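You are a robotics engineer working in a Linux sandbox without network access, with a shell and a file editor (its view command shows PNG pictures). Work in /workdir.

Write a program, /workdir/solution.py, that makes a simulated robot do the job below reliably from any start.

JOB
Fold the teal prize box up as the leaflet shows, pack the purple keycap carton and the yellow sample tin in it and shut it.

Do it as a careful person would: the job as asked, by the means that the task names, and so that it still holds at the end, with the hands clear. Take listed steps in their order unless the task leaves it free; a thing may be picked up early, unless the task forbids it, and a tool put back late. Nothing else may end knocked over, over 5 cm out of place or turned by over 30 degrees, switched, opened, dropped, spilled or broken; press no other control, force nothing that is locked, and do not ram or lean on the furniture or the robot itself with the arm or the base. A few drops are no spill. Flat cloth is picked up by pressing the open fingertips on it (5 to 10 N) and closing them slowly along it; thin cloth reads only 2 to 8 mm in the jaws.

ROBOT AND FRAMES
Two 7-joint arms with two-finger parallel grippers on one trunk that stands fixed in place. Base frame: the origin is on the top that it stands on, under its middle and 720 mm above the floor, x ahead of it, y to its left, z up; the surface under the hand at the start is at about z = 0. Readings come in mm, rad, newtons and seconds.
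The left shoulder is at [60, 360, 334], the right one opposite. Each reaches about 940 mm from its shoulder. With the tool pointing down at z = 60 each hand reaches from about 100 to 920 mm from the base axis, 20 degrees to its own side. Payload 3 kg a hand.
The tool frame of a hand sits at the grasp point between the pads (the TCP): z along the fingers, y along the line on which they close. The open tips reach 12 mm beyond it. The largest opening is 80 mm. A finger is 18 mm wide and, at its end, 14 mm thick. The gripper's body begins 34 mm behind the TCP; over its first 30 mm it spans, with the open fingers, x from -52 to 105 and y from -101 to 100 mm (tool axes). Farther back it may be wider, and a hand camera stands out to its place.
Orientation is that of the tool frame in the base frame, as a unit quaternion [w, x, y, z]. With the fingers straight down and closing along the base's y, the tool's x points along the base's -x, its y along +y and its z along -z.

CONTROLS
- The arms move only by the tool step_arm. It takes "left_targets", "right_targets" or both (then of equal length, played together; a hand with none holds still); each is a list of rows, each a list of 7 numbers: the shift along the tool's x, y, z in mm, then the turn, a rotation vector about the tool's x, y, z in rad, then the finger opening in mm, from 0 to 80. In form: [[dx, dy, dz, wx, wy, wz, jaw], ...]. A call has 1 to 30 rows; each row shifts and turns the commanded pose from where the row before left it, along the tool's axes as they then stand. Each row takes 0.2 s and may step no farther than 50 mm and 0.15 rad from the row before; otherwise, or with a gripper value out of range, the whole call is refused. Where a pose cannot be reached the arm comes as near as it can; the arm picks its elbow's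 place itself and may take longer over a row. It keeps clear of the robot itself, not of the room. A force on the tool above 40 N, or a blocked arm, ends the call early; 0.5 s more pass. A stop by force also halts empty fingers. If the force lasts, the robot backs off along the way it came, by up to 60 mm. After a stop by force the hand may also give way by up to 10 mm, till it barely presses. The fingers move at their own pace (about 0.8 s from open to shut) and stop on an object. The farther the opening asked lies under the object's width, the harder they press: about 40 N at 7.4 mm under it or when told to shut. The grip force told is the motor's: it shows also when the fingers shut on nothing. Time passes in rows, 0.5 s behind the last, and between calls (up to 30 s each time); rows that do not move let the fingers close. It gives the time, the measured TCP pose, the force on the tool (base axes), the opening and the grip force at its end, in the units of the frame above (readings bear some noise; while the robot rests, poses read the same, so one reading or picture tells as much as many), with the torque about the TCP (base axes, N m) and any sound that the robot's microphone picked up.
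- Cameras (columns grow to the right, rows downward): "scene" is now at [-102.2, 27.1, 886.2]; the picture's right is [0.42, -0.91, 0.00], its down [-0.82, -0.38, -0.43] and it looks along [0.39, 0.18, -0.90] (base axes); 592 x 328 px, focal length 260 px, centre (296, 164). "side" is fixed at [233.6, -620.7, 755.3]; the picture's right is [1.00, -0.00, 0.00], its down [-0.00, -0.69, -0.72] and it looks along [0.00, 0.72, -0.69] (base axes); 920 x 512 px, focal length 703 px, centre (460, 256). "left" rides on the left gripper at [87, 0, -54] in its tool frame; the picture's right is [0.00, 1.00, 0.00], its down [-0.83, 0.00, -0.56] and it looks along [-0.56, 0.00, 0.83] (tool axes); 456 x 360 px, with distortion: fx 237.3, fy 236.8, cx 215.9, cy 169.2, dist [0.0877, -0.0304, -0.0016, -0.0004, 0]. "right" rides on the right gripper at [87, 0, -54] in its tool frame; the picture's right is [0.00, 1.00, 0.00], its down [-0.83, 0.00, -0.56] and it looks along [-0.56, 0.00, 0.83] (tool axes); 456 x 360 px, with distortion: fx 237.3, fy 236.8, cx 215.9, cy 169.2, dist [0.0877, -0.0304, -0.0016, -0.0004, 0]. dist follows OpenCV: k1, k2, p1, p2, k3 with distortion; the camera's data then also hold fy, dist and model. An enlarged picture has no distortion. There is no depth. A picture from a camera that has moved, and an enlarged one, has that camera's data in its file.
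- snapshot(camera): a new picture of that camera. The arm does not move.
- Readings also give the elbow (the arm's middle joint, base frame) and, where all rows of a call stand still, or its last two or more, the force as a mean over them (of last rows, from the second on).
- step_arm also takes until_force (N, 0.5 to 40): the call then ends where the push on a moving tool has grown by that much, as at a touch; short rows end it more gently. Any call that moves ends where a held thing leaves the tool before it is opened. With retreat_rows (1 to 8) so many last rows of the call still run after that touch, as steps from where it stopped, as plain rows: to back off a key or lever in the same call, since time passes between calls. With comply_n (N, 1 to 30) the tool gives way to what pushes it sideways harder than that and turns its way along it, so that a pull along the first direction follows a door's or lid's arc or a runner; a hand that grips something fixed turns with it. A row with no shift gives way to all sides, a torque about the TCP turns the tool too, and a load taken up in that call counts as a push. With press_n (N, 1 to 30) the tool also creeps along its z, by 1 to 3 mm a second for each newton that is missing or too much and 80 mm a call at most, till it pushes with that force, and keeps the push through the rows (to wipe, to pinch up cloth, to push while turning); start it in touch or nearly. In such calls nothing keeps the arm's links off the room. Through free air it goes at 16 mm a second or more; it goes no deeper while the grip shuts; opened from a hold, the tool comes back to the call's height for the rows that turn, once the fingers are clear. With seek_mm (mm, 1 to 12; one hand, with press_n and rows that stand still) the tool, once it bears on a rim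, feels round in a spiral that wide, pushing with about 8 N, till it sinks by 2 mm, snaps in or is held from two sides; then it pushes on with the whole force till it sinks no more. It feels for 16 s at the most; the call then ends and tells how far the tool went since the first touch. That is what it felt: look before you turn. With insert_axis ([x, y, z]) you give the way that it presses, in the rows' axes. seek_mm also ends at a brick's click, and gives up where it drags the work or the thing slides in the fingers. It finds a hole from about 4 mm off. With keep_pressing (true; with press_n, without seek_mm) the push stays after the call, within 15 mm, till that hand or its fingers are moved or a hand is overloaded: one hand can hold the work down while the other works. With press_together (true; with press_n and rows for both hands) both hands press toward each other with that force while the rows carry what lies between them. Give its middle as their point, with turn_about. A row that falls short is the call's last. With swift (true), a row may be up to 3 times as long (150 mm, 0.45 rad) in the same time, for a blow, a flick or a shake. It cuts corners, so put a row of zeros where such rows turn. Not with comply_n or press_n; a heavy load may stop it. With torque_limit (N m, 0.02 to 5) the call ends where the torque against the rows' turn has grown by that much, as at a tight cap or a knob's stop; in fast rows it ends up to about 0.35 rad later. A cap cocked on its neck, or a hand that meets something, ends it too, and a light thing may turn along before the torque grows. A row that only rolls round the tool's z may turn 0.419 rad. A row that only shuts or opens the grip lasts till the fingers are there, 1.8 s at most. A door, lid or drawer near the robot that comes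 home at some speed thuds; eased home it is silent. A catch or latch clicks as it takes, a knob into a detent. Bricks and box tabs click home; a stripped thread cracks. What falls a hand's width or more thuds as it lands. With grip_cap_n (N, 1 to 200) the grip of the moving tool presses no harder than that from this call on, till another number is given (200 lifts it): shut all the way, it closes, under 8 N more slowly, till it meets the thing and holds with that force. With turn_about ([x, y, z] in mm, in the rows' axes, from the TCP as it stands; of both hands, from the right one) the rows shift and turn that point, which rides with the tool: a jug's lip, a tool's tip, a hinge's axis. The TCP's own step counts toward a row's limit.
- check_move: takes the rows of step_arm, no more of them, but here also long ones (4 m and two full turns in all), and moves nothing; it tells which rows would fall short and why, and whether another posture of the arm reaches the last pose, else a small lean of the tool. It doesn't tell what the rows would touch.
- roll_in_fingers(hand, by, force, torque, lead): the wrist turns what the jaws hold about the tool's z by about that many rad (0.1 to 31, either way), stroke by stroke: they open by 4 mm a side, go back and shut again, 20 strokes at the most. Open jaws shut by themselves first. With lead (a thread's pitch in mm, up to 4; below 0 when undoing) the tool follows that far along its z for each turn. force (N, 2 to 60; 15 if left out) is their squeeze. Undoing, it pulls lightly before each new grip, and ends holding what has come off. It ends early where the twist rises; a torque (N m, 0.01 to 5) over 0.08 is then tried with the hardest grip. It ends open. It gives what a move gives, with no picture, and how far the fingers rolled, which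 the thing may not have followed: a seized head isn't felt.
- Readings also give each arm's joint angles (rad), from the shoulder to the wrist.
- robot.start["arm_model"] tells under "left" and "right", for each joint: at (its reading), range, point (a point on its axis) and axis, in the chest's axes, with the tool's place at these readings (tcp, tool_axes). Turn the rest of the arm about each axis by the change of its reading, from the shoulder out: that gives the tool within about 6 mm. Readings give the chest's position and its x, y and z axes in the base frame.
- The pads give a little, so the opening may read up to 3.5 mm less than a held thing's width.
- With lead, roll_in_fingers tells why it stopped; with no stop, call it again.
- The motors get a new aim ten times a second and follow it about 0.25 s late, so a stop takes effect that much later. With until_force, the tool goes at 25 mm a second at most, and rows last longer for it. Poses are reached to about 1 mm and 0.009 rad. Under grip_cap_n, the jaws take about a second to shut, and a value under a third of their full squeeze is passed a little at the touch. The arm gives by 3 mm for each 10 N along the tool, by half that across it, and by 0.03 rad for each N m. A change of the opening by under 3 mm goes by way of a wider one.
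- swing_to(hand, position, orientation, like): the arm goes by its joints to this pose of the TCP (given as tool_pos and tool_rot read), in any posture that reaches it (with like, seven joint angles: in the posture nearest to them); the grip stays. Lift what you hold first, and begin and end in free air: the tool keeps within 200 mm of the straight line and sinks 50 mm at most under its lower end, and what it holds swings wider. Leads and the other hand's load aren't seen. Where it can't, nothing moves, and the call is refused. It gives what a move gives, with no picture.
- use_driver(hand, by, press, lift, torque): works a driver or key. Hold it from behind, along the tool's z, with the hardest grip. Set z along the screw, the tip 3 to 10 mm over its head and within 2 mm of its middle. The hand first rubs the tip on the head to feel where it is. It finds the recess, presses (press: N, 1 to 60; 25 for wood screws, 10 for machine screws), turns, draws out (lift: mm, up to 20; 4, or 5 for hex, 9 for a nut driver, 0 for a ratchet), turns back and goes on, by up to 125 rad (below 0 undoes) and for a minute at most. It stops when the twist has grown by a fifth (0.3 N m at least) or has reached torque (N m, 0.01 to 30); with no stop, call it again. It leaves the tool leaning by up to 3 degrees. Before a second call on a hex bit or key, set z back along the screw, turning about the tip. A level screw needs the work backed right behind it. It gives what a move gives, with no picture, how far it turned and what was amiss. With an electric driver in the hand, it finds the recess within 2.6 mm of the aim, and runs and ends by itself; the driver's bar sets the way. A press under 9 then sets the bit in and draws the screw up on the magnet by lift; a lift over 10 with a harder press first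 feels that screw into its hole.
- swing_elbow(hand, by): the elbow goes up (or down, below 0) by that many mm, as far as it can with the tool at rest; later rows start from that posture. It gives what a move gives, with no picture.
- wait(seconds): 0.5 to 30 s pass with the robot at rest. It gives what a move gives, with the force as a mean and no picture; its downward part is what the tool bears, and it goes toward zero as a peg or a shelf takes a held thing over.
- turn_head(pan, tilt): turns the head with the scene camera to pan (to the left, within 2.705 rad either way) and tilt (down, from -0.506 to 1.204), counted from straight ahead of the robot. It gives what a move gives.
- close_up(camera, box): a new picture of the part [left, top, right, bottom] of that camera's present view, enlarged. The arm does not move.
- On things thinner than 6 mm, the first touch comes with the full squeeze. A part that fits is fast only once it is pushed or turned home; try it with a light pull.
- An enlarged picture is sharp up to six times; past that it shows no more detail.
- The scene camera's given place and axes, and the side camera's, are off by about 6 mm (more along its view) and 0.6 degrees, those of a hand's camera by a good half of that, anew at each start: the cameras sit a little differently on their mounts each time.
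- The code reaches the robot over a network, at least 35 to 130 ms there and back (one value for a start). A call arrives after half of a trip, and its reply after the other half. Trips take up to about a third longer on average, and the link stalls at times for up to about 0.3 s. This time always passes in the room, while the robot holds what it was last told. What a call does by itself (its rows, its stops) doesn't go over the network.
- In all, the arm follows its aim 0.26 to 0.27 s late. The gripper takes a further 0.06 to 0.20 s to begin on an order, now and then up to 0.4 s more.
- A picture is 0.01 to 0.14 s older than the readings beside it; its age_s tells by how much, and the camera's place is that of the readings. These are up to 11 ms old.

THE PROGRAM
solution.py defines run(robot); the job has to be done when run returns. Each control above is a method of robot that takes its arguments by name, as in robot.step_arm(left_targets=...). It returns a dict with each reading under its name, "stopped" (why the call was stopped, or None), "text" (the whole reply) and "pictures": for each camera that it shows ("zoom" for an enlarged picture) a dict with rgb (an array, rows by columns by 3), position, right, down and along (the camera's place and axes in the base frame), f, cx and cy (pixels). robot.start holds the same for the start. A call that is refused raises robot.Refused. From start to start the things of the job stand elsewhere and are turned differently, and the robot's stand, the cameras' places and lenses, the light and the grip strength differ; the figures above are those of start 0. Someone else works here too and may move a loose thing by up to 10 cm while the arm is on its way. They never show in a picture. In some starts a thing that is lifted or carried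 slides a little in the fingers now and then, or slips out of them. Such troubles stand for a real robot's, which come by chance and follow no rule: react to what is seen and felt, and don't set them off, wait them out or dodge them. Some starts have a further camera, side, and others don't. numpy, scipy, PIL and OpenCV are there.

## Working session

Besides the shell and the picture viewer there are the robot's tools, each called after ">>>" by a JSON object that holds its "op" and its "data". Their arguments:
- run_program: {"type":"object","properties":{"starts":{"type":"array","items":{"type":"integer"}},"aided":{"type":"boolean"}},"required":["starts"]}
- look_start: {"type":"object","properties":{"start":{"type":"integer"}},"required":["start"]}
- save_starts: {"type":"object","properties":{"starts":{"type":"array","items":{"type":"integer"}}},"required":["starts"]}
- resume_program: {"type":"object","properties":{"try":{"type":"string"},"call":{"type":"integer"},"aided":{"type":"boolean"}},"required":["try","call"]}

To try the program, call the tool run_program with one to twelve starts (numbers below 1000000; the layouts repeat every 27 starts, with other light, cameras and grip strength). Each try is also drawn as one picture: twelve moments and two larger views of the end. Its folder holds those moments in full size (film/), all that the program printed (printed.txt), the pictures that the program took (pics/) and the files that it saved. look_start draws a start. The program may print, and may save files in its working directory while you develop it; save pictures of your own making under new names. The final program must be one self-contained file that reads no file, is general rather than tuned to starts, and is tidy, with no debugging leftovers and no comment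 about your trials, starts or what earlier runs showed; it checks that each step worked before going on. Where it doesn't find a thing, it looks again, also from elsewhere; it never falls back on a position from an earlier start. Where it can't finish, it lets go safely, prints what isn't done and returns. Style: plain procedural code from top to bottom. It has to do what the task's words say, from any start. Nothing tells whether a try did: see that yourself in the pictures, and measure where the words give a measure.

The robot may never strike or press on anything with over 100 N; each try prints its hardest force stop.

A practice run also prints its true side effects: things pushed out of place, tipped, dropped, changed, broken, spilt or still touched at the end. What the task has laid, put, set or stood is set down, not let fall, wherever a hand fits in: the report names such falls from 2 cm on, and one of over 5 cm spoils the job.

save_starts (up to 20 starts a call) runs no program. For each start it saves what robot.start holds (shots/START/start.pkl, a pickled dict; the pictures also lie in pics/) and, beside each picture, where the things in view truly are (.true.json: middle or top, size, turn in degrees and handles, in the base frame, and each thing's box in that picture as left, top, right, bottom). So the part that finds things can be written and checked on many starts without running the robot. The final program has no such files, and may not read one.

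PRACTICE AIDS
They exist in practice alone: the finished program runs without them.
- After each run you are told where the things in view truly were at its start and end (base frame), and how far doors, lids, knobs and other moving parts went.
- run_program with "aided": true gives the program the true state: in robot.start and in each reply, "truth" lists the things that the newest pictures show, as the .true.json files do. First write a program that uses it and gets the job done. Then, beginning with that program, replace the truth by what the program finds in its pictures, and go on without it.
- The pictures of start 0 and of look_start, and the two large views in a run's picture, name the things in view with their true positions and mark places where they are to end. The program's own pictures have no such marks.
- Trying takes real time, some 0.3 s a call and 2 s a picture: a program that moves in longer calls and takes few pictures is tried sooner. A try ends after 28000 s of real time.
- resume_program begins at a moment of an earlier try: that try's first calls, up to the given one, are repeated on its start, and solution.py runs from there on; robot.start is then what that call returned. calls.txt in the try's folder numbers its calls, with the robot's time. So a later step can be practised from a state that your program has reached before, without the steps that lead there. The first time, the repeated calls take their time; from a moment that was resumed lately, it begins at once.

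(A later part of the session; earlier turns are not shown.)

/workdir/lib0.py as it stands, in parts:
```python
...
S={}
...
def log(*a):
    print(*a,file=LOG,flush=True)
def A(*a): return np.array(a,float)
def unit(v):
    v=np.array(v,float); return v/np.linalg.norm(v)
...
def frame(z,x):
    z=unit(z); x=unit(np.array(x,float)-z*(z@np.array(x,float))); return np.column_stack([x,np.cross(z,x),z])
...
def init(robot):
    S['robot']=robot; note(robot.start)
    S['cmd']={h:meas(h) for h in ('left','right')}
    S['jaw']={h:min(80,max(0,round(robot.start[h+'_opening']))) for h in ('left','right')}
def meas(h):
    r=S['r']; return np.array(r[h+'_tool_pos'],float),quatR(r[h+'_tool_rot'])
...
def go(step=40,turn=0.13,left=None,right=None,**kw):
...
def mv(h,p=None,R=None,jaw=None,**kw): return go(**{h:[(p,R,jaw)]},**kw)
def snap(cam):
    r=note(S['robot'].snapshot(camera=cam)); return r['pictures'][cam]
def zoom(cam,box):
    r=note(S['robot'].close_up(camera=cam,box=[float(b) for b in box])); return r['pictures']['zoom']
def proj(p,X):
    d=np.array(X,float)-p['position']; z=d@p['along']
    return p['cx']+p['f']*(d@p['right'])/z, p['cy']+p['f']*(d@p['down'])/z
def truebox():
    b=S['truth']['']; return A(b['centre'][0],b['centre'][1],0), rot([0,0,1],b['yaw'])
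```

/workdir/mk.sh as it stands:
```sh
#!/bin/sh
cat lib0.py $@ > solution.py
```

>>> {"op": "run_program", "data": {"starts": [24], "aided": true}}

```text
start 24: the program ran to its end; ended at 11 s after 14 calls; force stops 0; side effects: none; picture: runs/006_start24/film.png
truly, at the start (base frame, mm): teal prize box middle [197.0, -72.0, 2.0], turned -91.0 degrees; purple keycap carton middle [146.0, 222.0, 16.0], turned -114.0 degrees; teal prize box inside top [198.0, -72.0, 3.0], turned -91.0 degrees; yellow sample tin middle [114.0, 147.0, 16.0], turned -114.0 degrees; leaflet middle [620.0, -65.0, 133.0], turned -90.0 degrees; orange t-shirt middle [358.0, 368.0, 28.0]; teal prize box lid flap middle [491.0, -77.0, 2.0], turned to -0.0 degrees (shut 90.0, open 0.0); teal prize box left lid wing middle [403.0, 30.0, 2.0], turned to 0.0 degrees (shut 90.0, open 0.0); teal prize box lid middle [398.0, -75.0, 2.0], turned to 0.0 degrees (shut 90.0, open 0.0); teal prize box left back ear middle [301.0, 42.0, 2.0], turned to 0.0 degrees (shut 90.0, open 0.0); teal prize box right lid wing middle [399.0, -181.0, 2.0], turned to 0.0 degrees (shut 90.0, open 0.0); teal prize box back wall middle [300.0, -74.0, 2.0], turned to 0.0 degrees (shut 90.0, open 0.0); teal prize box right back ear middle [297.0, -189.0, 2.0], turned to 0.0 degrees (shut 90.0, open 0.0)
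truly, at the end (base frame, mm): teal prize box middle [197.0, -72.0, 2.0], turned -91.0 degrees; purple keycap carton middle [146.0, 222.0, 16.0], turned -114.0 degrees; teal prize box inside top [198.0, -72.0, 3.0], turned -91.0 degrees; yellow sample tin middle [114.0, 147.0, 16.0], turned -114.0 degrees; teal prize box back wall middle [300.0, -74.0, 2.0], turned to 0.0 degrees (shut 90.0, open 0.0); teal prize box right back ear middle [297.0, -189.0, 2.0], turned to 0.0 degrees (shut 90.0, open 0.0); teal prize box left back ear middle [301.0, 42.0, 2.0], turned to 0.0 degrees (shut 90.0, open 0.0); teal prize box right side middle [194.0, -188.0, 2.0], turned to -0.0 degrees (shut 90.0, open 0.0); teal prize box left side middle [199.0, 45.0, 2.0], turned to -0.0 degrees (shut 90.0, open 0.0); teal prize box lid middle [398.0, -75.0, 2.0], turned to 0.0 degrees (shut 90.0, open 0.0); teal prize box front wall middle [93.0, -69.0, 2.0], turned to -0.0 degrees (shut 90.0, open 0.0); teal prize box right lid wing middle [399.0, -181.0, 2.0], turned to 0.0 degrees (shut 90.0, open 0.0); teal prize box left lid wing middle [403.0, 30.0, 2.0], turned to 0.0 degrees (shut 90.0, open 0.0); teal prize box wall top middle [63.0, -69.0, 2.0], turned to 0.0 degrees (shut 90.0, open 0.0); teal prize box right front ear middle [92.0, -185.0, 2.0], turned to -0.0 degrees (shut 90.0, open 0.0); teal prize box left front ear middle [96.0, 46.0, 2.0], turned to -0.0 degrees (shut 90.0, open 0.0)
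truly, parts that move: teal prize box lid flap turns from 90 (shut) to 0 (open) degrees: -0 at the start, -0 to -0 on the way, -0 at the end; teal prize box left lid wing turns from 90 (shut) to 0 (open) degrees: 0 at the start, 0 to 0 on the way, 0 at the end; teal prize box lid turns from 90 (shut) to 0 (open) degrees: 0 at the start, 0 to 0 on the way, 0 at the end; teal prize box left back ear turns from 90 (shut) to 0 (open) degrees: 0 at the start, 0 to 0 on the way, 0 at the end; teal prize box right lid wing turns from 90 (shut) to 0 (open) degrees: 0 at the start, 0 to 0 on the way, 0 at the end; teal prize box back wall turns from 90 (shut) to 0 (open) degrees: 0 at the start, 0 to 0 on the way, 0 at the end; teal prize box right back ear turns from 90 (shut) to 0 (open) degrees: 0 at the start, 0 to 0 on the way, 0 at the end; teal prize box left side turns from 90 (shut) to 0 (open) degrees: -0 at the start, -0 to -0 on the way, -0 at the end
```

```bash
cd /workdir; ls runs/006_start24 runs/006_start24/pics; head -8 runs/006_start24/log.txt; cat > mont.py <<'E'
import sys,cv2,numpy as np,glob
def mont(files,cols,out,scale=1):
    I=[cv2.imread(f) for f in files]
    H=max(i.shape[0] for i in I);W=max(i.shape[1] for i in I)
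    J=[]
    for f,i in zip(files,I):
        k=min(H/i.shape[0],W/i.shape[1]); i=cv2.resize(i,None,fx=k,fy=k) if k!=1 else i
        j=np.zeros((H,W,3),np.uint8); j[:i.shape[0],:i.shape[1]]=i[:H,:W]; cv2.putText(j,f.split('/')[-1][:-4],(3,14),0,0.5,(0,0,255),1); J.append(j)
    while len(J)%cols: J.append(np.zeros((H,W,3),np.uint8))
    M=np.vstack([np.hstack(J[i:i+cols]) for i in range(0,len(J),cols)])
    if scale!=1: M=cv2.resize(M,None,fx=scale,fy=scale,interpolation=cv2.INTER_AREA)
    cv2.imwrite(out,M); print(M.shape,len(files))
if __name__=='__main__':
    mont(sys.argv[3:],int(sys.argv[1]),'tmp/a.png',float(sys.argv[2]))
E
python3 mont.py 4 1 runs/006_start24/pics/0{0[4-9],1[0-2]}*.png
```

```text
runs/006_start24:
calls.txt
film
film.png
log.txt
pics
printed.txt
solution.py

runs/006_start24/pics:
000_left.json
000_left.png
000_right.json
000_right.png
000_scene.json
000_scene.png
000_side.json
000_side.png
005_left.json
005_left.png
006_zoom.json
006_zoom.png
007_zoom.json
007_zoom.png
009_left.json
009_left.png
010_zoom.json
010_zoom.png
011_zoom.json
011_zoom.png
012_zoom.json
012_zoom.png
013_zoom.json
013_zoom.png
014_scene.json
014_scene.png
015_side.json
015_side.png
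t3.1 right cmd [ 500. -450.  350.] err [ 0.1 -0.9 -2.8] 0.004 F [ 0.3 -0.2  0.2] jaw 80.1 0.0  
t6.6 left cmd [420. -60. 380.] err [-0.3  0.5  0.6] 0.003 F [-0.8  0.3 -0.5] jaw 79.8 0.1  
t8.2 left cmd [340. -75. 380.] err [0.6 0.6 0.4] 0.003 F [-0.3  0.2  0.6] jaw 79.8 0.2  
t: 8.2
left_tool_pos: [340.6, -74.4, 380.4]
left_tool_rot: [-0.292, -0.001, 0.956, -0.001]
left_contact_force: [-0.3, 0.2, 0.6]
left_wrist_torque: [-0.02, 0.0, -0.01]
(720, 1824, 3) 7
```

View /workdir/tmp/a.png

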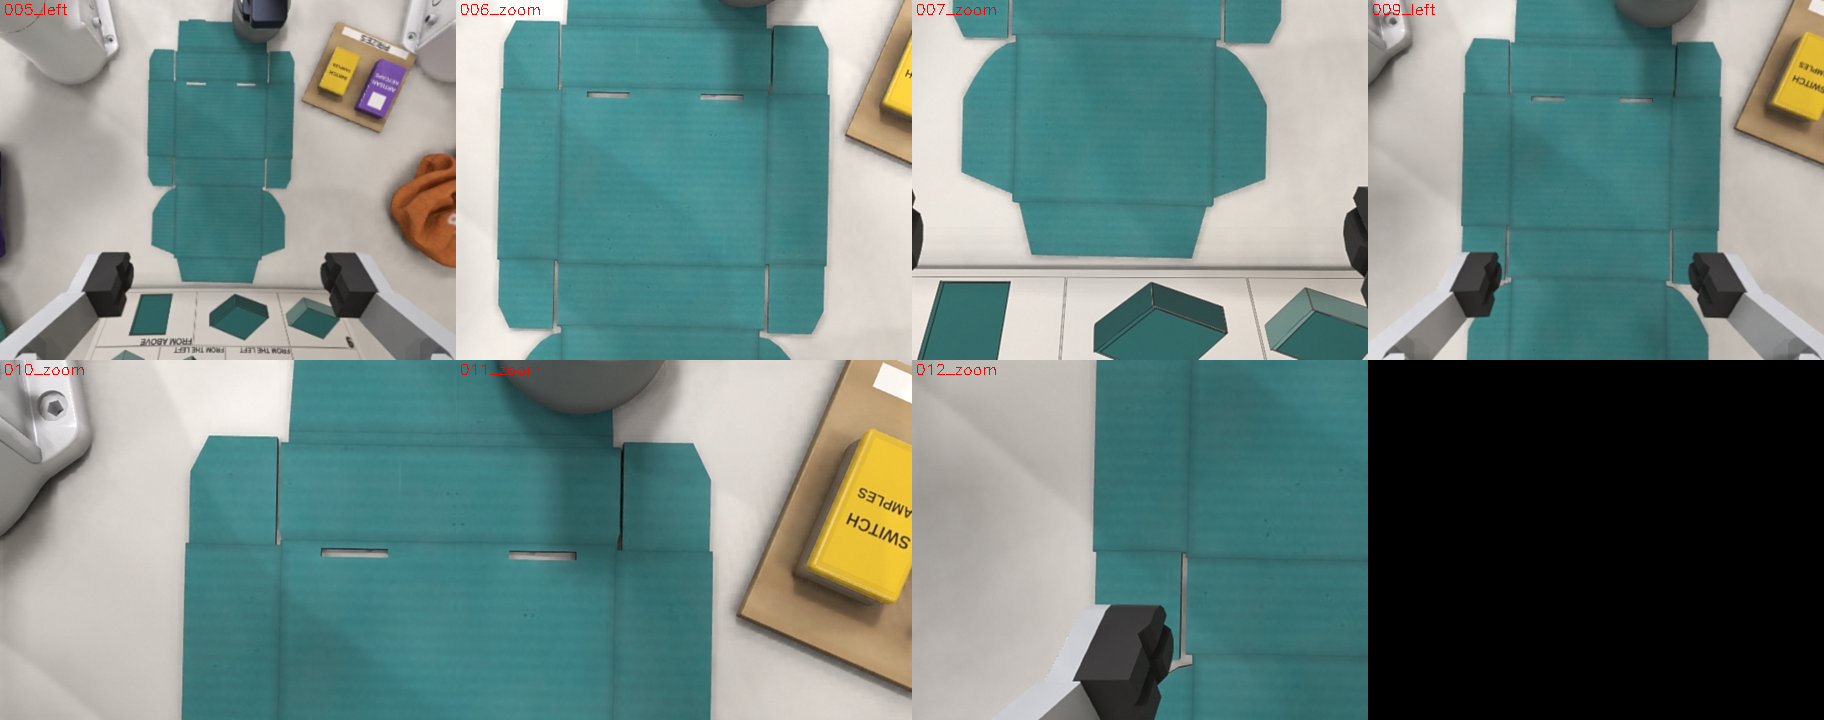

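```bash
cd /workdir; ls runs/006_start24/film; python3 mont.py 2 1 runs/006_start24/pics/01[45]*.png; python3 -c "
import cv2; print(cv2.imread('runs/006_start24/film.png').shape)"
```

```text
00_0s.png
01_0s.png
02_7s.png
03_7s.png
04_7s.png
05_7s.png
06_11s.png
07_11s.png
08_11s.png
09_11s.png
10_11s.png
11_11s.png
(512, 1840, 3) 2
(1000, 1280, 3)
```

View /workdir/runs/006_start24/film.png

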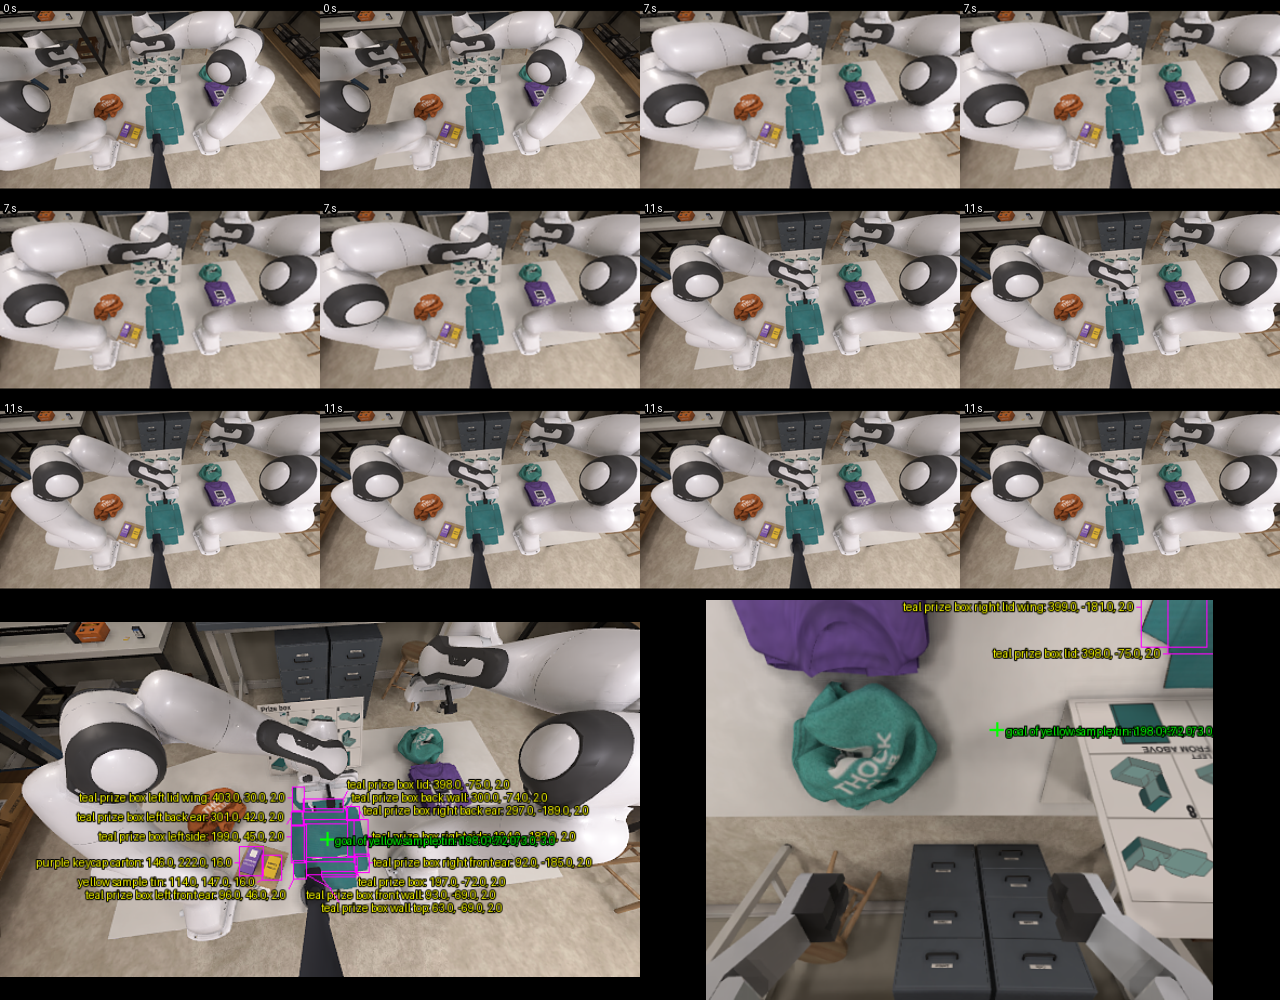

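```bash
cd /workdir; cat > exp.py <<'E'
def run(robot):
    init(robot)
    sd=robot.start['pictures']['side']
    mv('right',[560,-560,330])
    h='left'
    P=A(380,0,250)
    d=unit(P-sd['position'])
    dn=unit(sd['down']-d*(d@sd['down']))
    def shots(w):
        p=snap('side'); u,v=proj(p,meas(h)[0]-meas(h)[1][:,2]*w*0.35)
        zoom('side',[u-w,v-w*0.556,u+w,v+w*0.556])
    R1=frame(dn,-d)
    mv(h,P,frame([0,0,-1],[0,1,0]))
    mv(h,P,frame(dn,d)); shots(280); shots(77)
    mv(h,P,frame(dn,np.cross(d,dn)*-1 if np.cross(d,dn)[0]>0 else np.cross(d,dn)),0); shots(280); shots(77)
    log(S['r']['text'])
E
./mk.sh exp.py
cat > maps.py <<'E'
import json, numpy as np, cv2, pickle
ims=[]
for s in range(27):
    d=pickle.load(open(f'shots/{s}/start.pkl','rb'))
    p=d['pictures']['scene']
    k=4.0
    xs=900-np.arange(300)*k; ys=800-np.arange(400)*k
    X=np.stack(np.broadcast_arrays(xs[:,None],ys[None,:],0.),-1)-p['position']
    z=X@p['along']; u=p['cx']+p['f']*(X@p['right'])/z; v=p['cy']+p['f']*(X@p['down'])/z
    im=cv2.remap(p['rgb'][:,:,::-1].copy(),u.astype('f4'),v.astype('f4'),1)
    px=lambda x,y:(int((800-y)/k),int((900-x)/k))
    th={}
    for c in ['scene','side','left','right']:
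        for t in json.load(open(f'shots/{s}/pics/000_{c}.true.json'))['things']: th[t['name']]=t
    for n,t in th.items():
        if 'yaw' in t and 'centre' in t:
            a=np.radians(t['yaw']);R=np.array([[np.cos(a),-np.sin(a)],[np.sin(a),np.cos(a)]])
            q=np.array([[-1,-1],[1,-1],[1,1],[-1,1]])*np.array(t['size'][:2])/2
            if n=='teal prize box': q=np.array([[-88,-190],[88,-190],[88,-130],[143,-130],[143,255],[80,316],[-80,316],[-143,255],[-143,-130],[-88,-130]])
            cv2.polylines(im,[np.array([px(*w) for w in q@R.T+t['centre'][:2]])],True,(0,0,255),1)
        if 'corners' in t: cv2.polylines(im,[np.array([px(*w[:2]) for w in t['corners']])],True,(255,0,0),1)
    for y in (-360,0,360): cv2.circle(im,px(60 if y else 0,y),3,(0,255,255),-1)
    for x in (200,400,600):
        for y in (-400,-200,0,200,400): cv2.circle(im,px(x,y),1,(0,0,0),-1)
    cv2.putText(im,str(s),(5,25),0,1,(0,0,255),2); ims.append(im)
order=[4,5,7,8,9,10,12,13,14,15,16,24,25,1,18,22,23,26,0,2,3,6,11,17,19,20,21]
I=[ims[i] for i in order]+[ims[0]*0]*3
cv2.imwrite('tmp/maps.png',np.vstack([np.hstack(I[r*5:r*5+5]) for r in range(6)]))
E
python3 maps.py
```

```text
(no output)
```

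>>> {"op": "run_program", "data": {"starts": [24]}}

```text
start 24: the program crashed; ended at 10 s after 5 calls; force stops 0; side effects: none; picture: runs/007_start24/film.png
truly, at the start (base frame, mm): teal prize box middle [197.0, -72.0, 2.0], turned -91.0 degrees; purple keycap carton middle [146.0, 222.0, 16.0], turned -114.0 degrees; teal prize box inside top [198.0, -72.0, 3.0], turned -91.0 degrees; yellow sample tin middle [114.0, 147.0, 16.0], turned -114.0 degrees; leaflet middle [620.0, -65.0, 133.0], turned -90.0 degrees; orange t-shirt middle [358.0, 368.0, 28.0]; teal prize box lid flap middle [491.0, -77.0, 2.0], turned to -0.0 degrees (shut 90.0, open 0.0); teal prize box left lid wing middle [403.0, 30.0, 2.0], turned to 0.0 degrees (shut 90.0, open 0.0); teal prize box lid middle [398.0, -75.0, 2.0], turned to 0.0 degrees (shut 90.0, open 0.0); teal prize box left back ear middle [301.0, 42.0, 2.0], turned to 0.0 degrees (shut 90.0, open 0.0); teal prize box right lid wing middle [399.0, -181.0, 2.0], turned to 0.0 degrees (shut 90.0, open 0.0); teal prize box back wall middle [300.0, -74.0, 2.0], turned to 0.0 degrees (shut 90.0, open 0.0); teal prize box right back ear middle [297.0, -189.0, 2.0], turned to 0.0 degrees (shut 90.0, open 0.0)
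truly, at the end (base frame, mm): teal prize box middle [197.0, -72.0, 2.0], turned -91.0 degrees; purple keycap carton middle [146.0, 222.0, 16.0], turned -114.0 degrees; teal prize box inside top [198.0, -72.0, 3.0], turned -91.0 degrees; yellow sample tin middle [114.0, 147.0, 16.0], turned -114.0 degrees; teal prize box left lid wing middle [403.0, 30.0, 2.0], turned to 0.0 degrees (shut 90.0, open 0.0); teal prize box lid middle [398.0, -75.0, 2.0], turned to 0.0 degrees (shut 90.0, open 0.0); teal prize box left back ear middle [301.0, 42.0, 2.0], turned to 0.0 degrees (shut 90.0, open 0.0); teal prize box back wall middle [300.0, -74.0, 2.0], turned to 0.0 degrees (shut 90.0, open 0.0); teal prize box lid flap middle [491.0, -77.0, 2.0], turned to -0.0 degrees (shut 90.0, open 0.0); leaflet middle [620.0, -65.0, 133.0], turned -90.0 degrees; teal t-shirt middle [606.0, -589.0, 28.0]; teal prize box right lid wing middle [399.0, -181.0, 2.0], turned to 0.0 degrees (shut 90.0, open 0.0); teal prize box left side middle [199.0, 45.0, 2.0], turned to -0.0 degrees (shut 90.0, open 0.0); teal prize box right back ear middle [297.0, -189.0, 2.0], turned to 0.0 degrees (shut 90.0, open 0.0); folded purple t-shirt middle [370.0, -581.0, 31.0], turned -89.0 degrees; teal prize box right side middle [194.0, -188.0, 2.0], turned to -0.0 degrees (shut 90.0, open 0.0)
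truly, parts that move: teal prize box lid flap turns from 90 (shut) to 0 (open) degrees: -0 at the start, -0 to -0 on the way, -0 at the end; teal prize box left lid wing turns from 90 (shut) to 0 (open) degrees: 0 at the start, 0 to 0 on the way, 0 at the end; teal prize box lid turns from 90 (shut) to 0 (open) degrees: 0 at the start, 0 to 0 on the way, 0 at the end; teal prize box left back ear turns from 90 (shut) to 0 (open) degrees: 0 at the start, 0 to 0 on the way, 0 at the end; teal prize box right lid wing turns from 90 (shut) to 0 (open) degrees: 0 at the start, 0 to 0 on the way, 0 at the end; teal prize box back wall turns from 90 (shut) to 0 (open) degrees: 0 at the start, 0 to 0 on the way, 0 at the end; teal prize box right back ear turns from 90 (shut) to 0 (open) degrees: 0 at the start, 0 to 0 on the way, 0 at the end; teal prize box left side turns from 90 (shut) to 0 (open) degrees: -0 at the start, -0 to -0 on the way, -0 at the end
Traceback (most recent call last):
  File "solution.py", line 79, in run
    mv(h,P,frame(dn,d)); shots(280); shots(77)
                         ~~~~~^^^^^
  File "solution.py", line 76, in shots
    zoom('side',[u-w,v-w*0.556,u+w,v+w*0.556])
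    ~~~~^^^^^^^^^^^^^^^^^^^^^^^^^^^^^^^^^^^^^^
  File "solution.py", line 60, in zoom
    r=note(S['robot'].close_up(camera=cam,box=[float(b) for b in box])); return r['pictures']['zoom']
           ~~~~~~~~~~~~~~~~~~~^^^^^^^^^^^^^^^^^^^^^^^^^^^^^^^^^^^^^^^^
Refused: -13.786569111939741 is not a number from 0 to 512
```

View /workdir/tmp/maps.png

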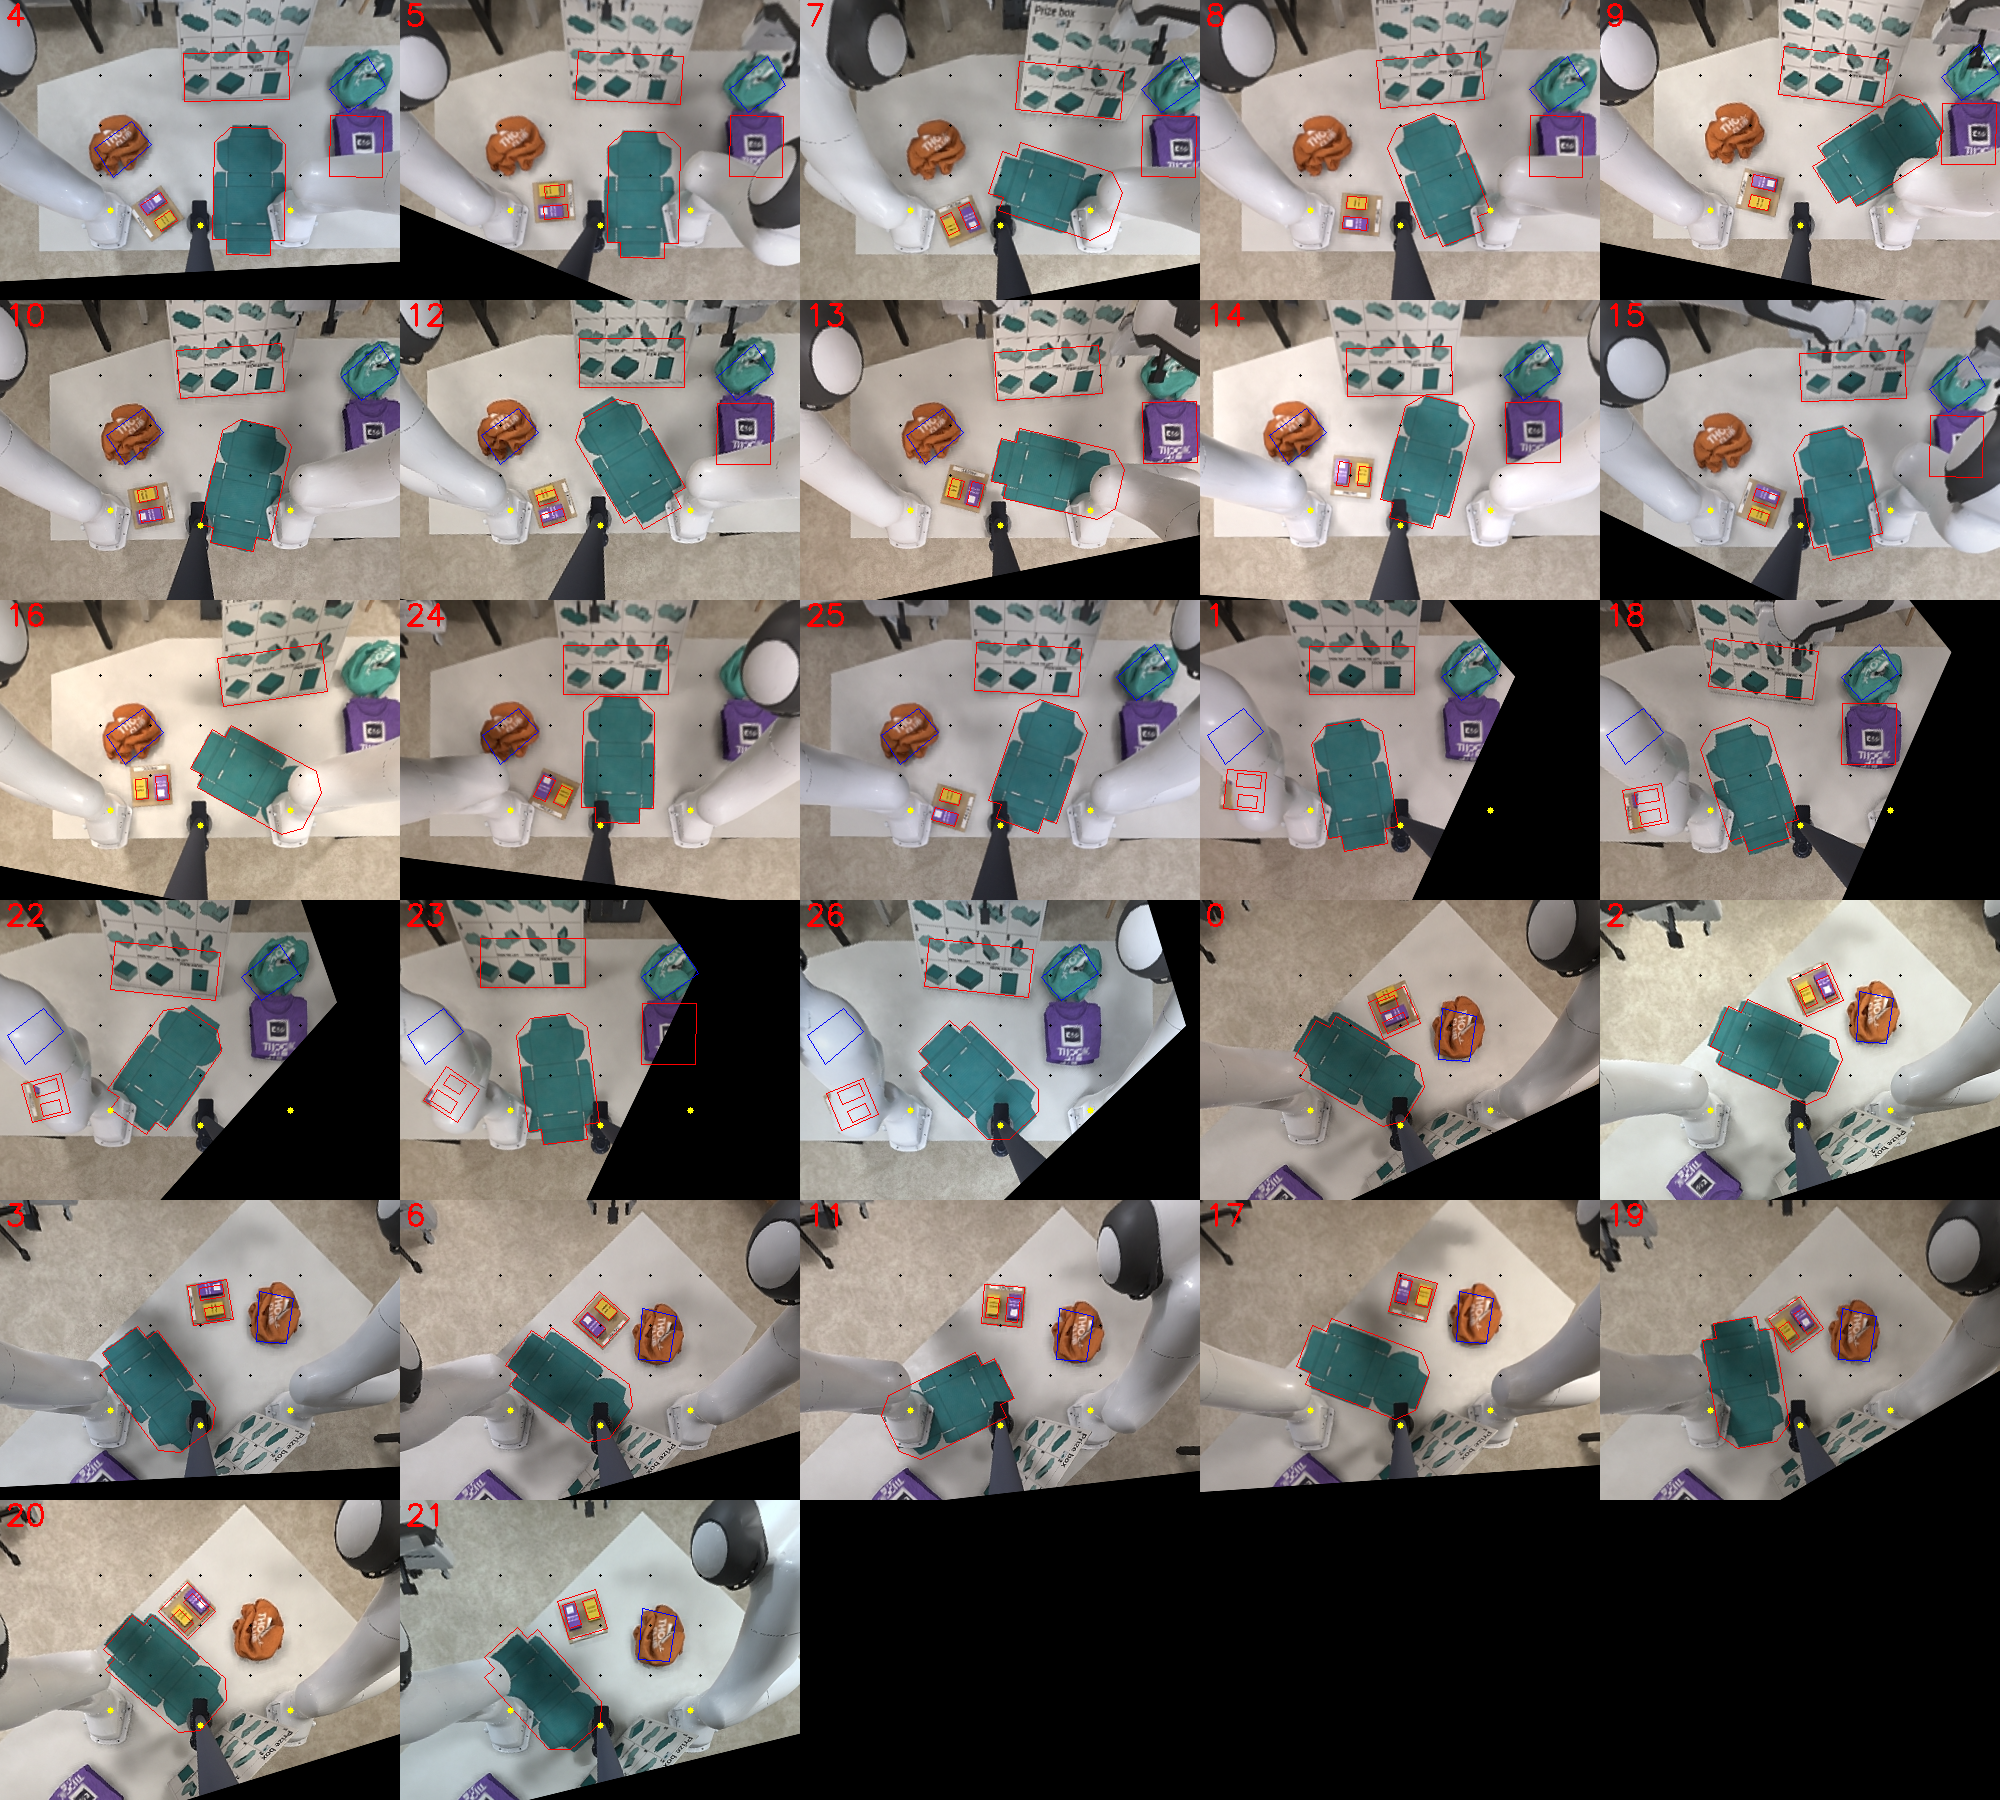

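```bash
cd /workdir; python3 - <<'E'
s=open('lib0.py').read()
s=s.replace("""def zoom(cam,box):
""","""def zoom(cam,box):
    H,W=S['robot'].start['pictures'][cam]['rgb'].shape[:2]
    box=np.array(box,float); box[[0,2]]+=max(0,-box[0])-max(0,box[2]-W); box[[1,3]]+=max(0,-box[1])-max(0,box[3]-H)
    box=np.clip(box,0,[W,H,W,H])
""")
open('lib0.py','w').write(s)
s=open('exp.py').read()
s=s.replace("P=A(380,0,250)","P=A(400,-50,130)").replace("shots(280)","shots(200)")
open('exp.py','w').write(s)
E
./mk.sh exp.py
```

```text
(no output)
```

>>> {"op": "run_program", "data": {"starts": [11]}}

```text
start 11: the program ran to its end; ended at 15 s after 12 calls; force stops 0; side effects: none; picture: runs/008_start11/film.png
truly, at the start (base frame, mm): teal prize box middle [103.0, 153.0, 2.0], turned 26.0 degrees; purple keycap carton middle [461.0, -51.0, 16.0], turned 85.0 degrees; teal prize box inside top [103.0, 155.0, 3.0], turned 26.0 degrees; yellow sample tin middle [468.0, 31.0, 16.0], turned 85.0 degrees; prizes board middle [477.0, -12.0, 4.0], turned 85.0 degrees; orange t-shirt middle [361.0, -301.0, 28.0]
truly, at the end (base frame, mm): teal prize box middle [103.0, 153.0, 2.0], turned 26.0 degrees; purple keycap carton middle [461.0, -51.0, 16.0], turned 85.0 degrees; teal prize box inside top [103.0, 155.0, 3.0], turned 26.0 degrees; yellow sample tin middle [468.0, 31.0, 16.0], turned 85.0 degrees; prizes board middle [477.0, -12.0, 4.0], turned 85.0 degrees; teal prize box right front ear middle [252.0, 111.0, 2.0], turned to -0.0 degrees (shut 90.0, open 0.0); teal prize box inner wall middle [174.0, 7.0, 2.0], turned to 0.0 degrees (shut 90.0, open 0.0); orange t-shirt middle [361.0, -301.0, 28.0]; teal prize box wall top middle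 [161.0, 33.0, 2.0], turned to 0.0 degrees (shut 90.0, open 0.0); teal prize box front wall middle [148.0, 60.0, 2.0], turned to -0.0 degrees (shut 90.0, open 0.0); teal prize box right side middle [208.0, 204.0, 2.0], turned to -0.0 degrees (shut 90.0, open 0.0); teal prize box left front ear middle [43.0, 11.0, 2.0], turned to -0.0 degrees (shut 90.0, open 0.0); teal prize box right back ear middle [163.0, 296.0, 2.0], turned to 0.0 degrees (shut 90.0, open 0.0); teal prize box left side middle [-1.0, 103.0, 2.0], turned to -0.0 degrees (shut 90.0, open 0.0)
truly, parts that move: teal prize box right front ear turns from 90 (shut) to 0 (open) degrees: -0 at the start, -0 to -0 on the way, -0 at the end; teal prize box inner wall turns from 90 (shut) to 0 (open) degrees: 0 at the start, 0 to 0 on the way, 0 at the end; teal prize box wall top turns from 90 (shut) to 0 (open) degrees: 0 at the start, 0 to 0 on the way, 0 at the end; teal prize box front wall turns from 90 (shut) to 0 (open) degrees: -0 at the start, -0 to -0 on the way, -0 at the end; teal prize box right side turns from 90 (shut) to 0 (open) degrees: -0 at the start, -0 to -0 on the way, -0 at the end; teal prize box left front ear turns from 90 (shut) to 0 (open) degrees: -0 at the start, -0 to -0 on the way, -0 at the end; teal prize box right back ear turns from 90 (shut) to 0 (open) degrees: 0 at the start, 0 to 0 on the way, 0 at the end; teal prize box left side turns from 90 (shut) to 0 (open) degrees: -0 at the start, -0 to -0 on the way, -0 at the end
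```

```bash
cd /workdir; python3 mont.py 2 0.9 runs/008_start11/pics/*zoom.png
```

```text
(922, 1656, 3) 4
```

View /workdir/tmp/a.png

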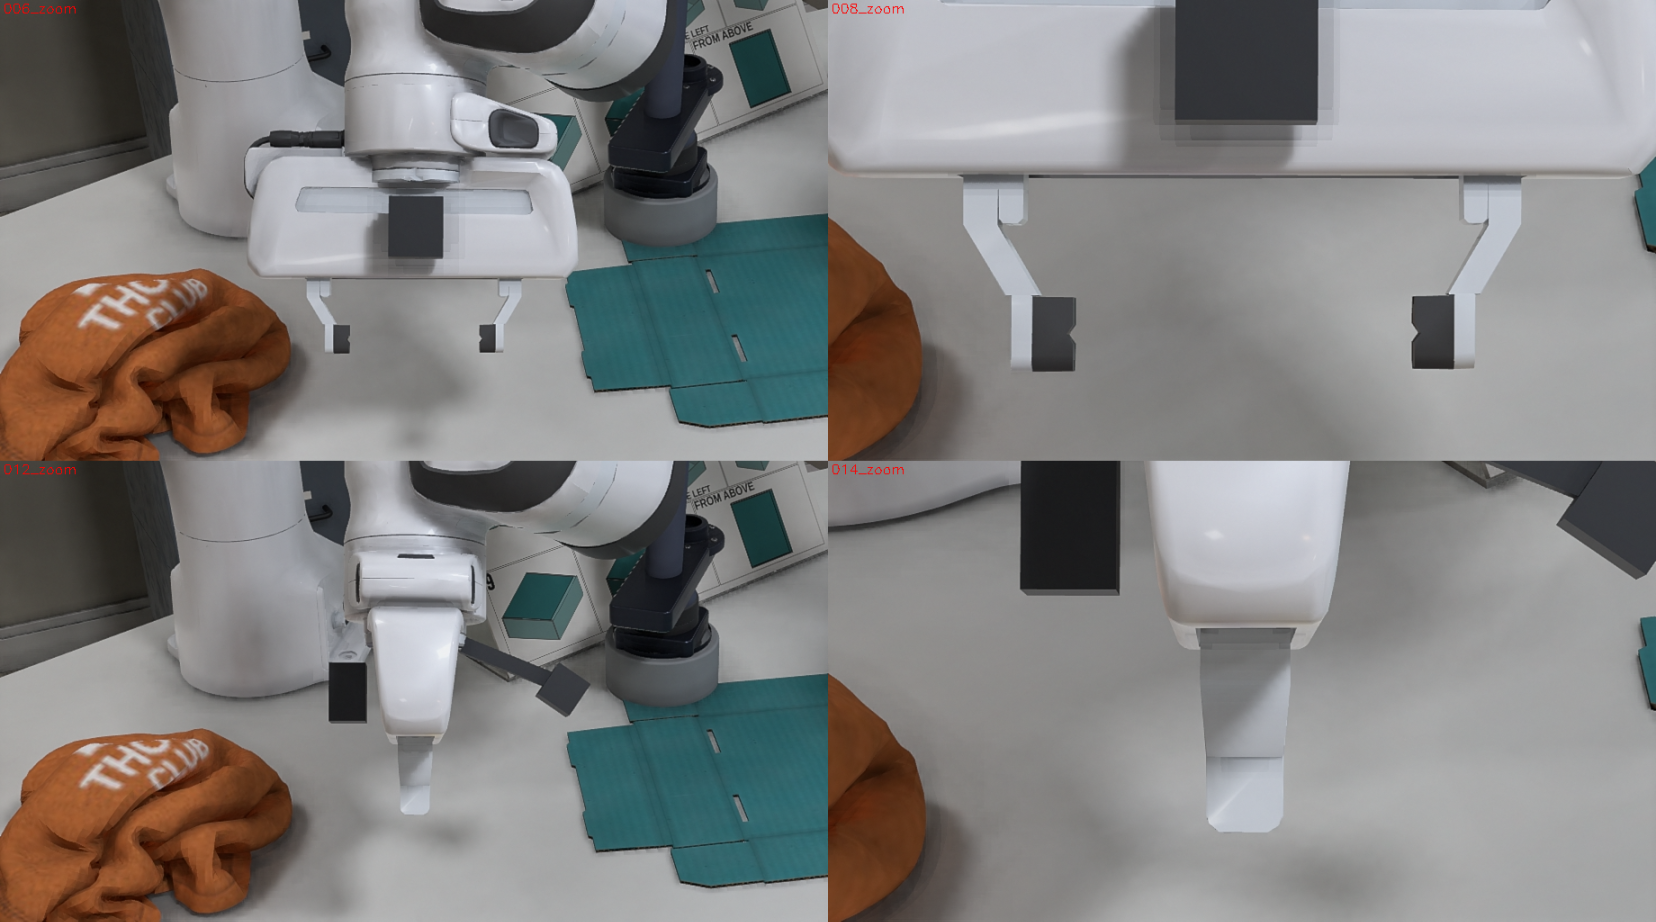

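```bash
cd /workdir; cat >> lib0.py <<'E'
def angles():
    return ' '.join(f"{n}={t['now']:.0f}" for n,t in S['truth'].items() if 'now' in t)+' box '+str([S['truth'].get('',{}).get(k) for k in ('centre','yaw','tilt')])
def look(cam='scene',P=None,w=70):
    p=snap(cam) if P is None or cam not in S.get('cams',{}) else S['cams'][cam]
    if P is not None:
        S.setdefault('cams',{})[cam]=p
        u,v=proj(p,P); zoom(cam,[u-w,v-w*0.556,u+w,v+w*0.556])
    log('   LOOK',angles())
def still(h,n=5): return go(**{h:[(None,None)]*n})
def BP(u,v,z=0): return S['c']+S['B']@A(u,v,z)
def BV(u,v,z=0): return S['B']@A(u,v,z)
def setbox(): S['c'],S['B']=truebox()
E
cat > exp.py <<'E'
def run(robot):
    init(robot); setbox()
    S['cams']={'side':robot.start['pictures']['side'],'scene':robot.start['pictures']['scene']}
    log(robot.start['pictures']['side']['position'])
    Rr=frame(BV(-0.35,0,-1),BV(1,0,0))
    Rl=frame([0,0,-1],BV(-1,0,0))
    go(right=[(BP(40,0,300),Rr,0)],left=[(BP(-200,40,300),Rl,0)])
    go(right=[(BP(40,0,30),Rr,0)],left=[(BP(-160,40,25),Rl,0)])
    mv('right',BP(40,0,0),step=2,until_force=3); still('right')
    mv('left',BP(-160,40,0),step=2,until_force=3); still('left')
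    z0=meas('left')[0][2]
    go(right=[(None,None)]*6,press_n=15,keep_pressing=True); log(S['r']['text'])
    mv('left',BP(-160,40,z0+1.0)); still('left')
    mv('left',BP(-140,40,z0+1.0),step=1,until_force=4); still('left')
    p=S['B'].T@(meas('left')[0]-S['c']); log('contact',p)
    look('side',BP(-120,20,20),100)
    for k in range(1,8):
        a=np.radians(k*4)
        mv('left',BP(p[0]+53*(1-np.cos(a))+0.5,40,p[2]+53*np.sin(a)),step=2); still('left',4)
    look('side',BP(-120,20,20),100)
    for x in (-130,-120,-110,-100,-90,-80):
        mv('left',BP(x,40,z0+30),step=3); still('left',6)
    look('side',BP(-120,20,20),100)
    mv('left',BP(-160,40,z0+30),step=10)
    look('side',BP(-120,20,20),100)
    robot.wait(seconds=10)
    look('side',BP(-120,20,20),100)
E
./mk.sh exp.py
```

```text
(no output)
```

>>> {"op": "run_program", "data": {"starts": [24], "aided": true}}

```text
start 24: the program ran to its end; ended at 107 s after 49 calls; force stops 0; side effects: none; picture: runs/009_start24/film.png
truly, at the start (base frame, mm): teal prize box middle [197.0, -72.0, 2.0], turned -91.0 degrees; purple keycap carton middle [146.0, 222.0, 16.0], turned -114.0 degrees; teal prize box inside top [198.0, -72.0, 3.0], turned -91.0 degrees; yellow sample tin middle [114.0, 147.0, 16.0], turned -114.0 degrees; leaflet middle [620.0, -65.0, 133.0], turned -90.0 degrees; orange t-shirt middle [358.0, 368.0, 28.0]; teal prize box lid flap middle [491.0, -77.0, 2.0], turned to -0.0 degrees (shut 90.0, open 0.0); teal prize box left lid wing middle [403.0, 30.0, 2.0], turned to 0.0 degrees (shut 90.0, open 0.0); teal prize box lid middle [398.0, -75.0, 2.0], turned to 0.0 degrees (shut 90.0, open 0.0); teal prize box left back ear middle [301.0, 42.0,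 2.0], turned to 0.0 degrees (shut 90.0, open 0.0); teal prize box right lid wing middle [399.0, -181.0, 2.0], turned to 0.0 degrees (shut 90.0, open 0.0); teal prize box back wall middle [300.0, -74.0, 2.0], turned to 0.0 degrees (shut 90.0, open 0.0); teal prize box right back ear middle [297.0, -189.0, 2.0], turned to 0.0 degrees (shut 90.0, open 0.0)
truly, at the end (base frame, mm): teal prize box middle [197.0, -72.0, 2.0], turned -91.0 degrees; purple keycap carton middle [146.0, 222.0, 16.0], turned -114.0 degrees; teal prize box inside top [198.0, -72.0, 3.0], turned -91.0 degrees; yellow sample tin middle [114.0, 147.0, 16.0], turned -114.0 degrees; teal prize box right side middle [194.0, -188.0, 2.0], turned to -0.0 degrees (shut 90.0, open 0.0); teal prize box back wall middle [300.0, -74.0, 2.0], turned to 0.0 degrees (shut 90.0, open 0.0); teal prize box front wall middle [93.0, -69.0, 2.0], turned to -0.0 degrees (shut 90.0, open 0.0); teal prize box right back ear middle [297.0, -189.0, 2.0], turned to 0.0 degrees (shut 90.0, open 0.0); teal prize box right front ear middle [92.0, -185.0, 2.0], turned to -0.0 degrees (shut 90.0, open 0.0); teal prize box wall top middle [63.0, -69.0, 2.0], turned to 0.0 degrees (shut 90.0, open 0.0); teal prize box left side middle [199.0, 45.0, 2.0], turned to -0.0 degrees (shut 90.0, open 0.0); teal prize box inner wall middle [34.0, -68.0, 2.0], turned to 0.0 degrees (shut 90.0, open 0.0); teal prize box left back ear middle [301.0, 42.0, 2.0], turned to 0.0 degrees (shut 90.0, open 0.0); teal prize box left front ear middle [96.0, 46.0, 2.0], turned to -0.0 degrees (shut 90.0, open 0.0); teal prize box lid middle [398.0, -75.0, 2.0], turned to 0.0 degrees (shut 90.0, open 0.0); teal prize box right lid wing middle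 [399.0, -181.0, 2.0], turned to 0.0 degrees (shut 90.0, open 0.0)
truly, parts that move: teal prize box lid flap turns from 90 (shut) to 0 (open) degrees: -0 at the start, -0 to -0 on the way, -0 at the end; teal prize box left lid wing turns from 90 (shut) to 0 (open) degrees: 0 at the start, 0 to 0 on the way, 0 at the end; teal prize box lid turns from 90 (shut) to 0 (open) degrees: 0 at the start, 0 to 0 on the way, 0 at the end; teal prize box left back ear turns from 90 (shut) to 0 (open) degrees: 0 at the start, 0 to 0 on the way, 0 at the end; teal prize box right lid wing turns from 90 (shut) to 0 (open) degrees: 0 at the start, 0 to 0 on the way, 0 at the end; teal prize box back wall turns from 90 (shut) to 0 (open) degrees: 0 at the start, 0 to 0 on the way, 0 at the end; teal prize box right back ear turns from 90 (shut) to 0 (open) degrees: 0 at the start, 0 to 0 on the way, 0 at the end; teal prize box right side turns from 90 (shut) to 0 (open) degrees: -0 at the start, -0 to -0 on the way, -0 at the end
```

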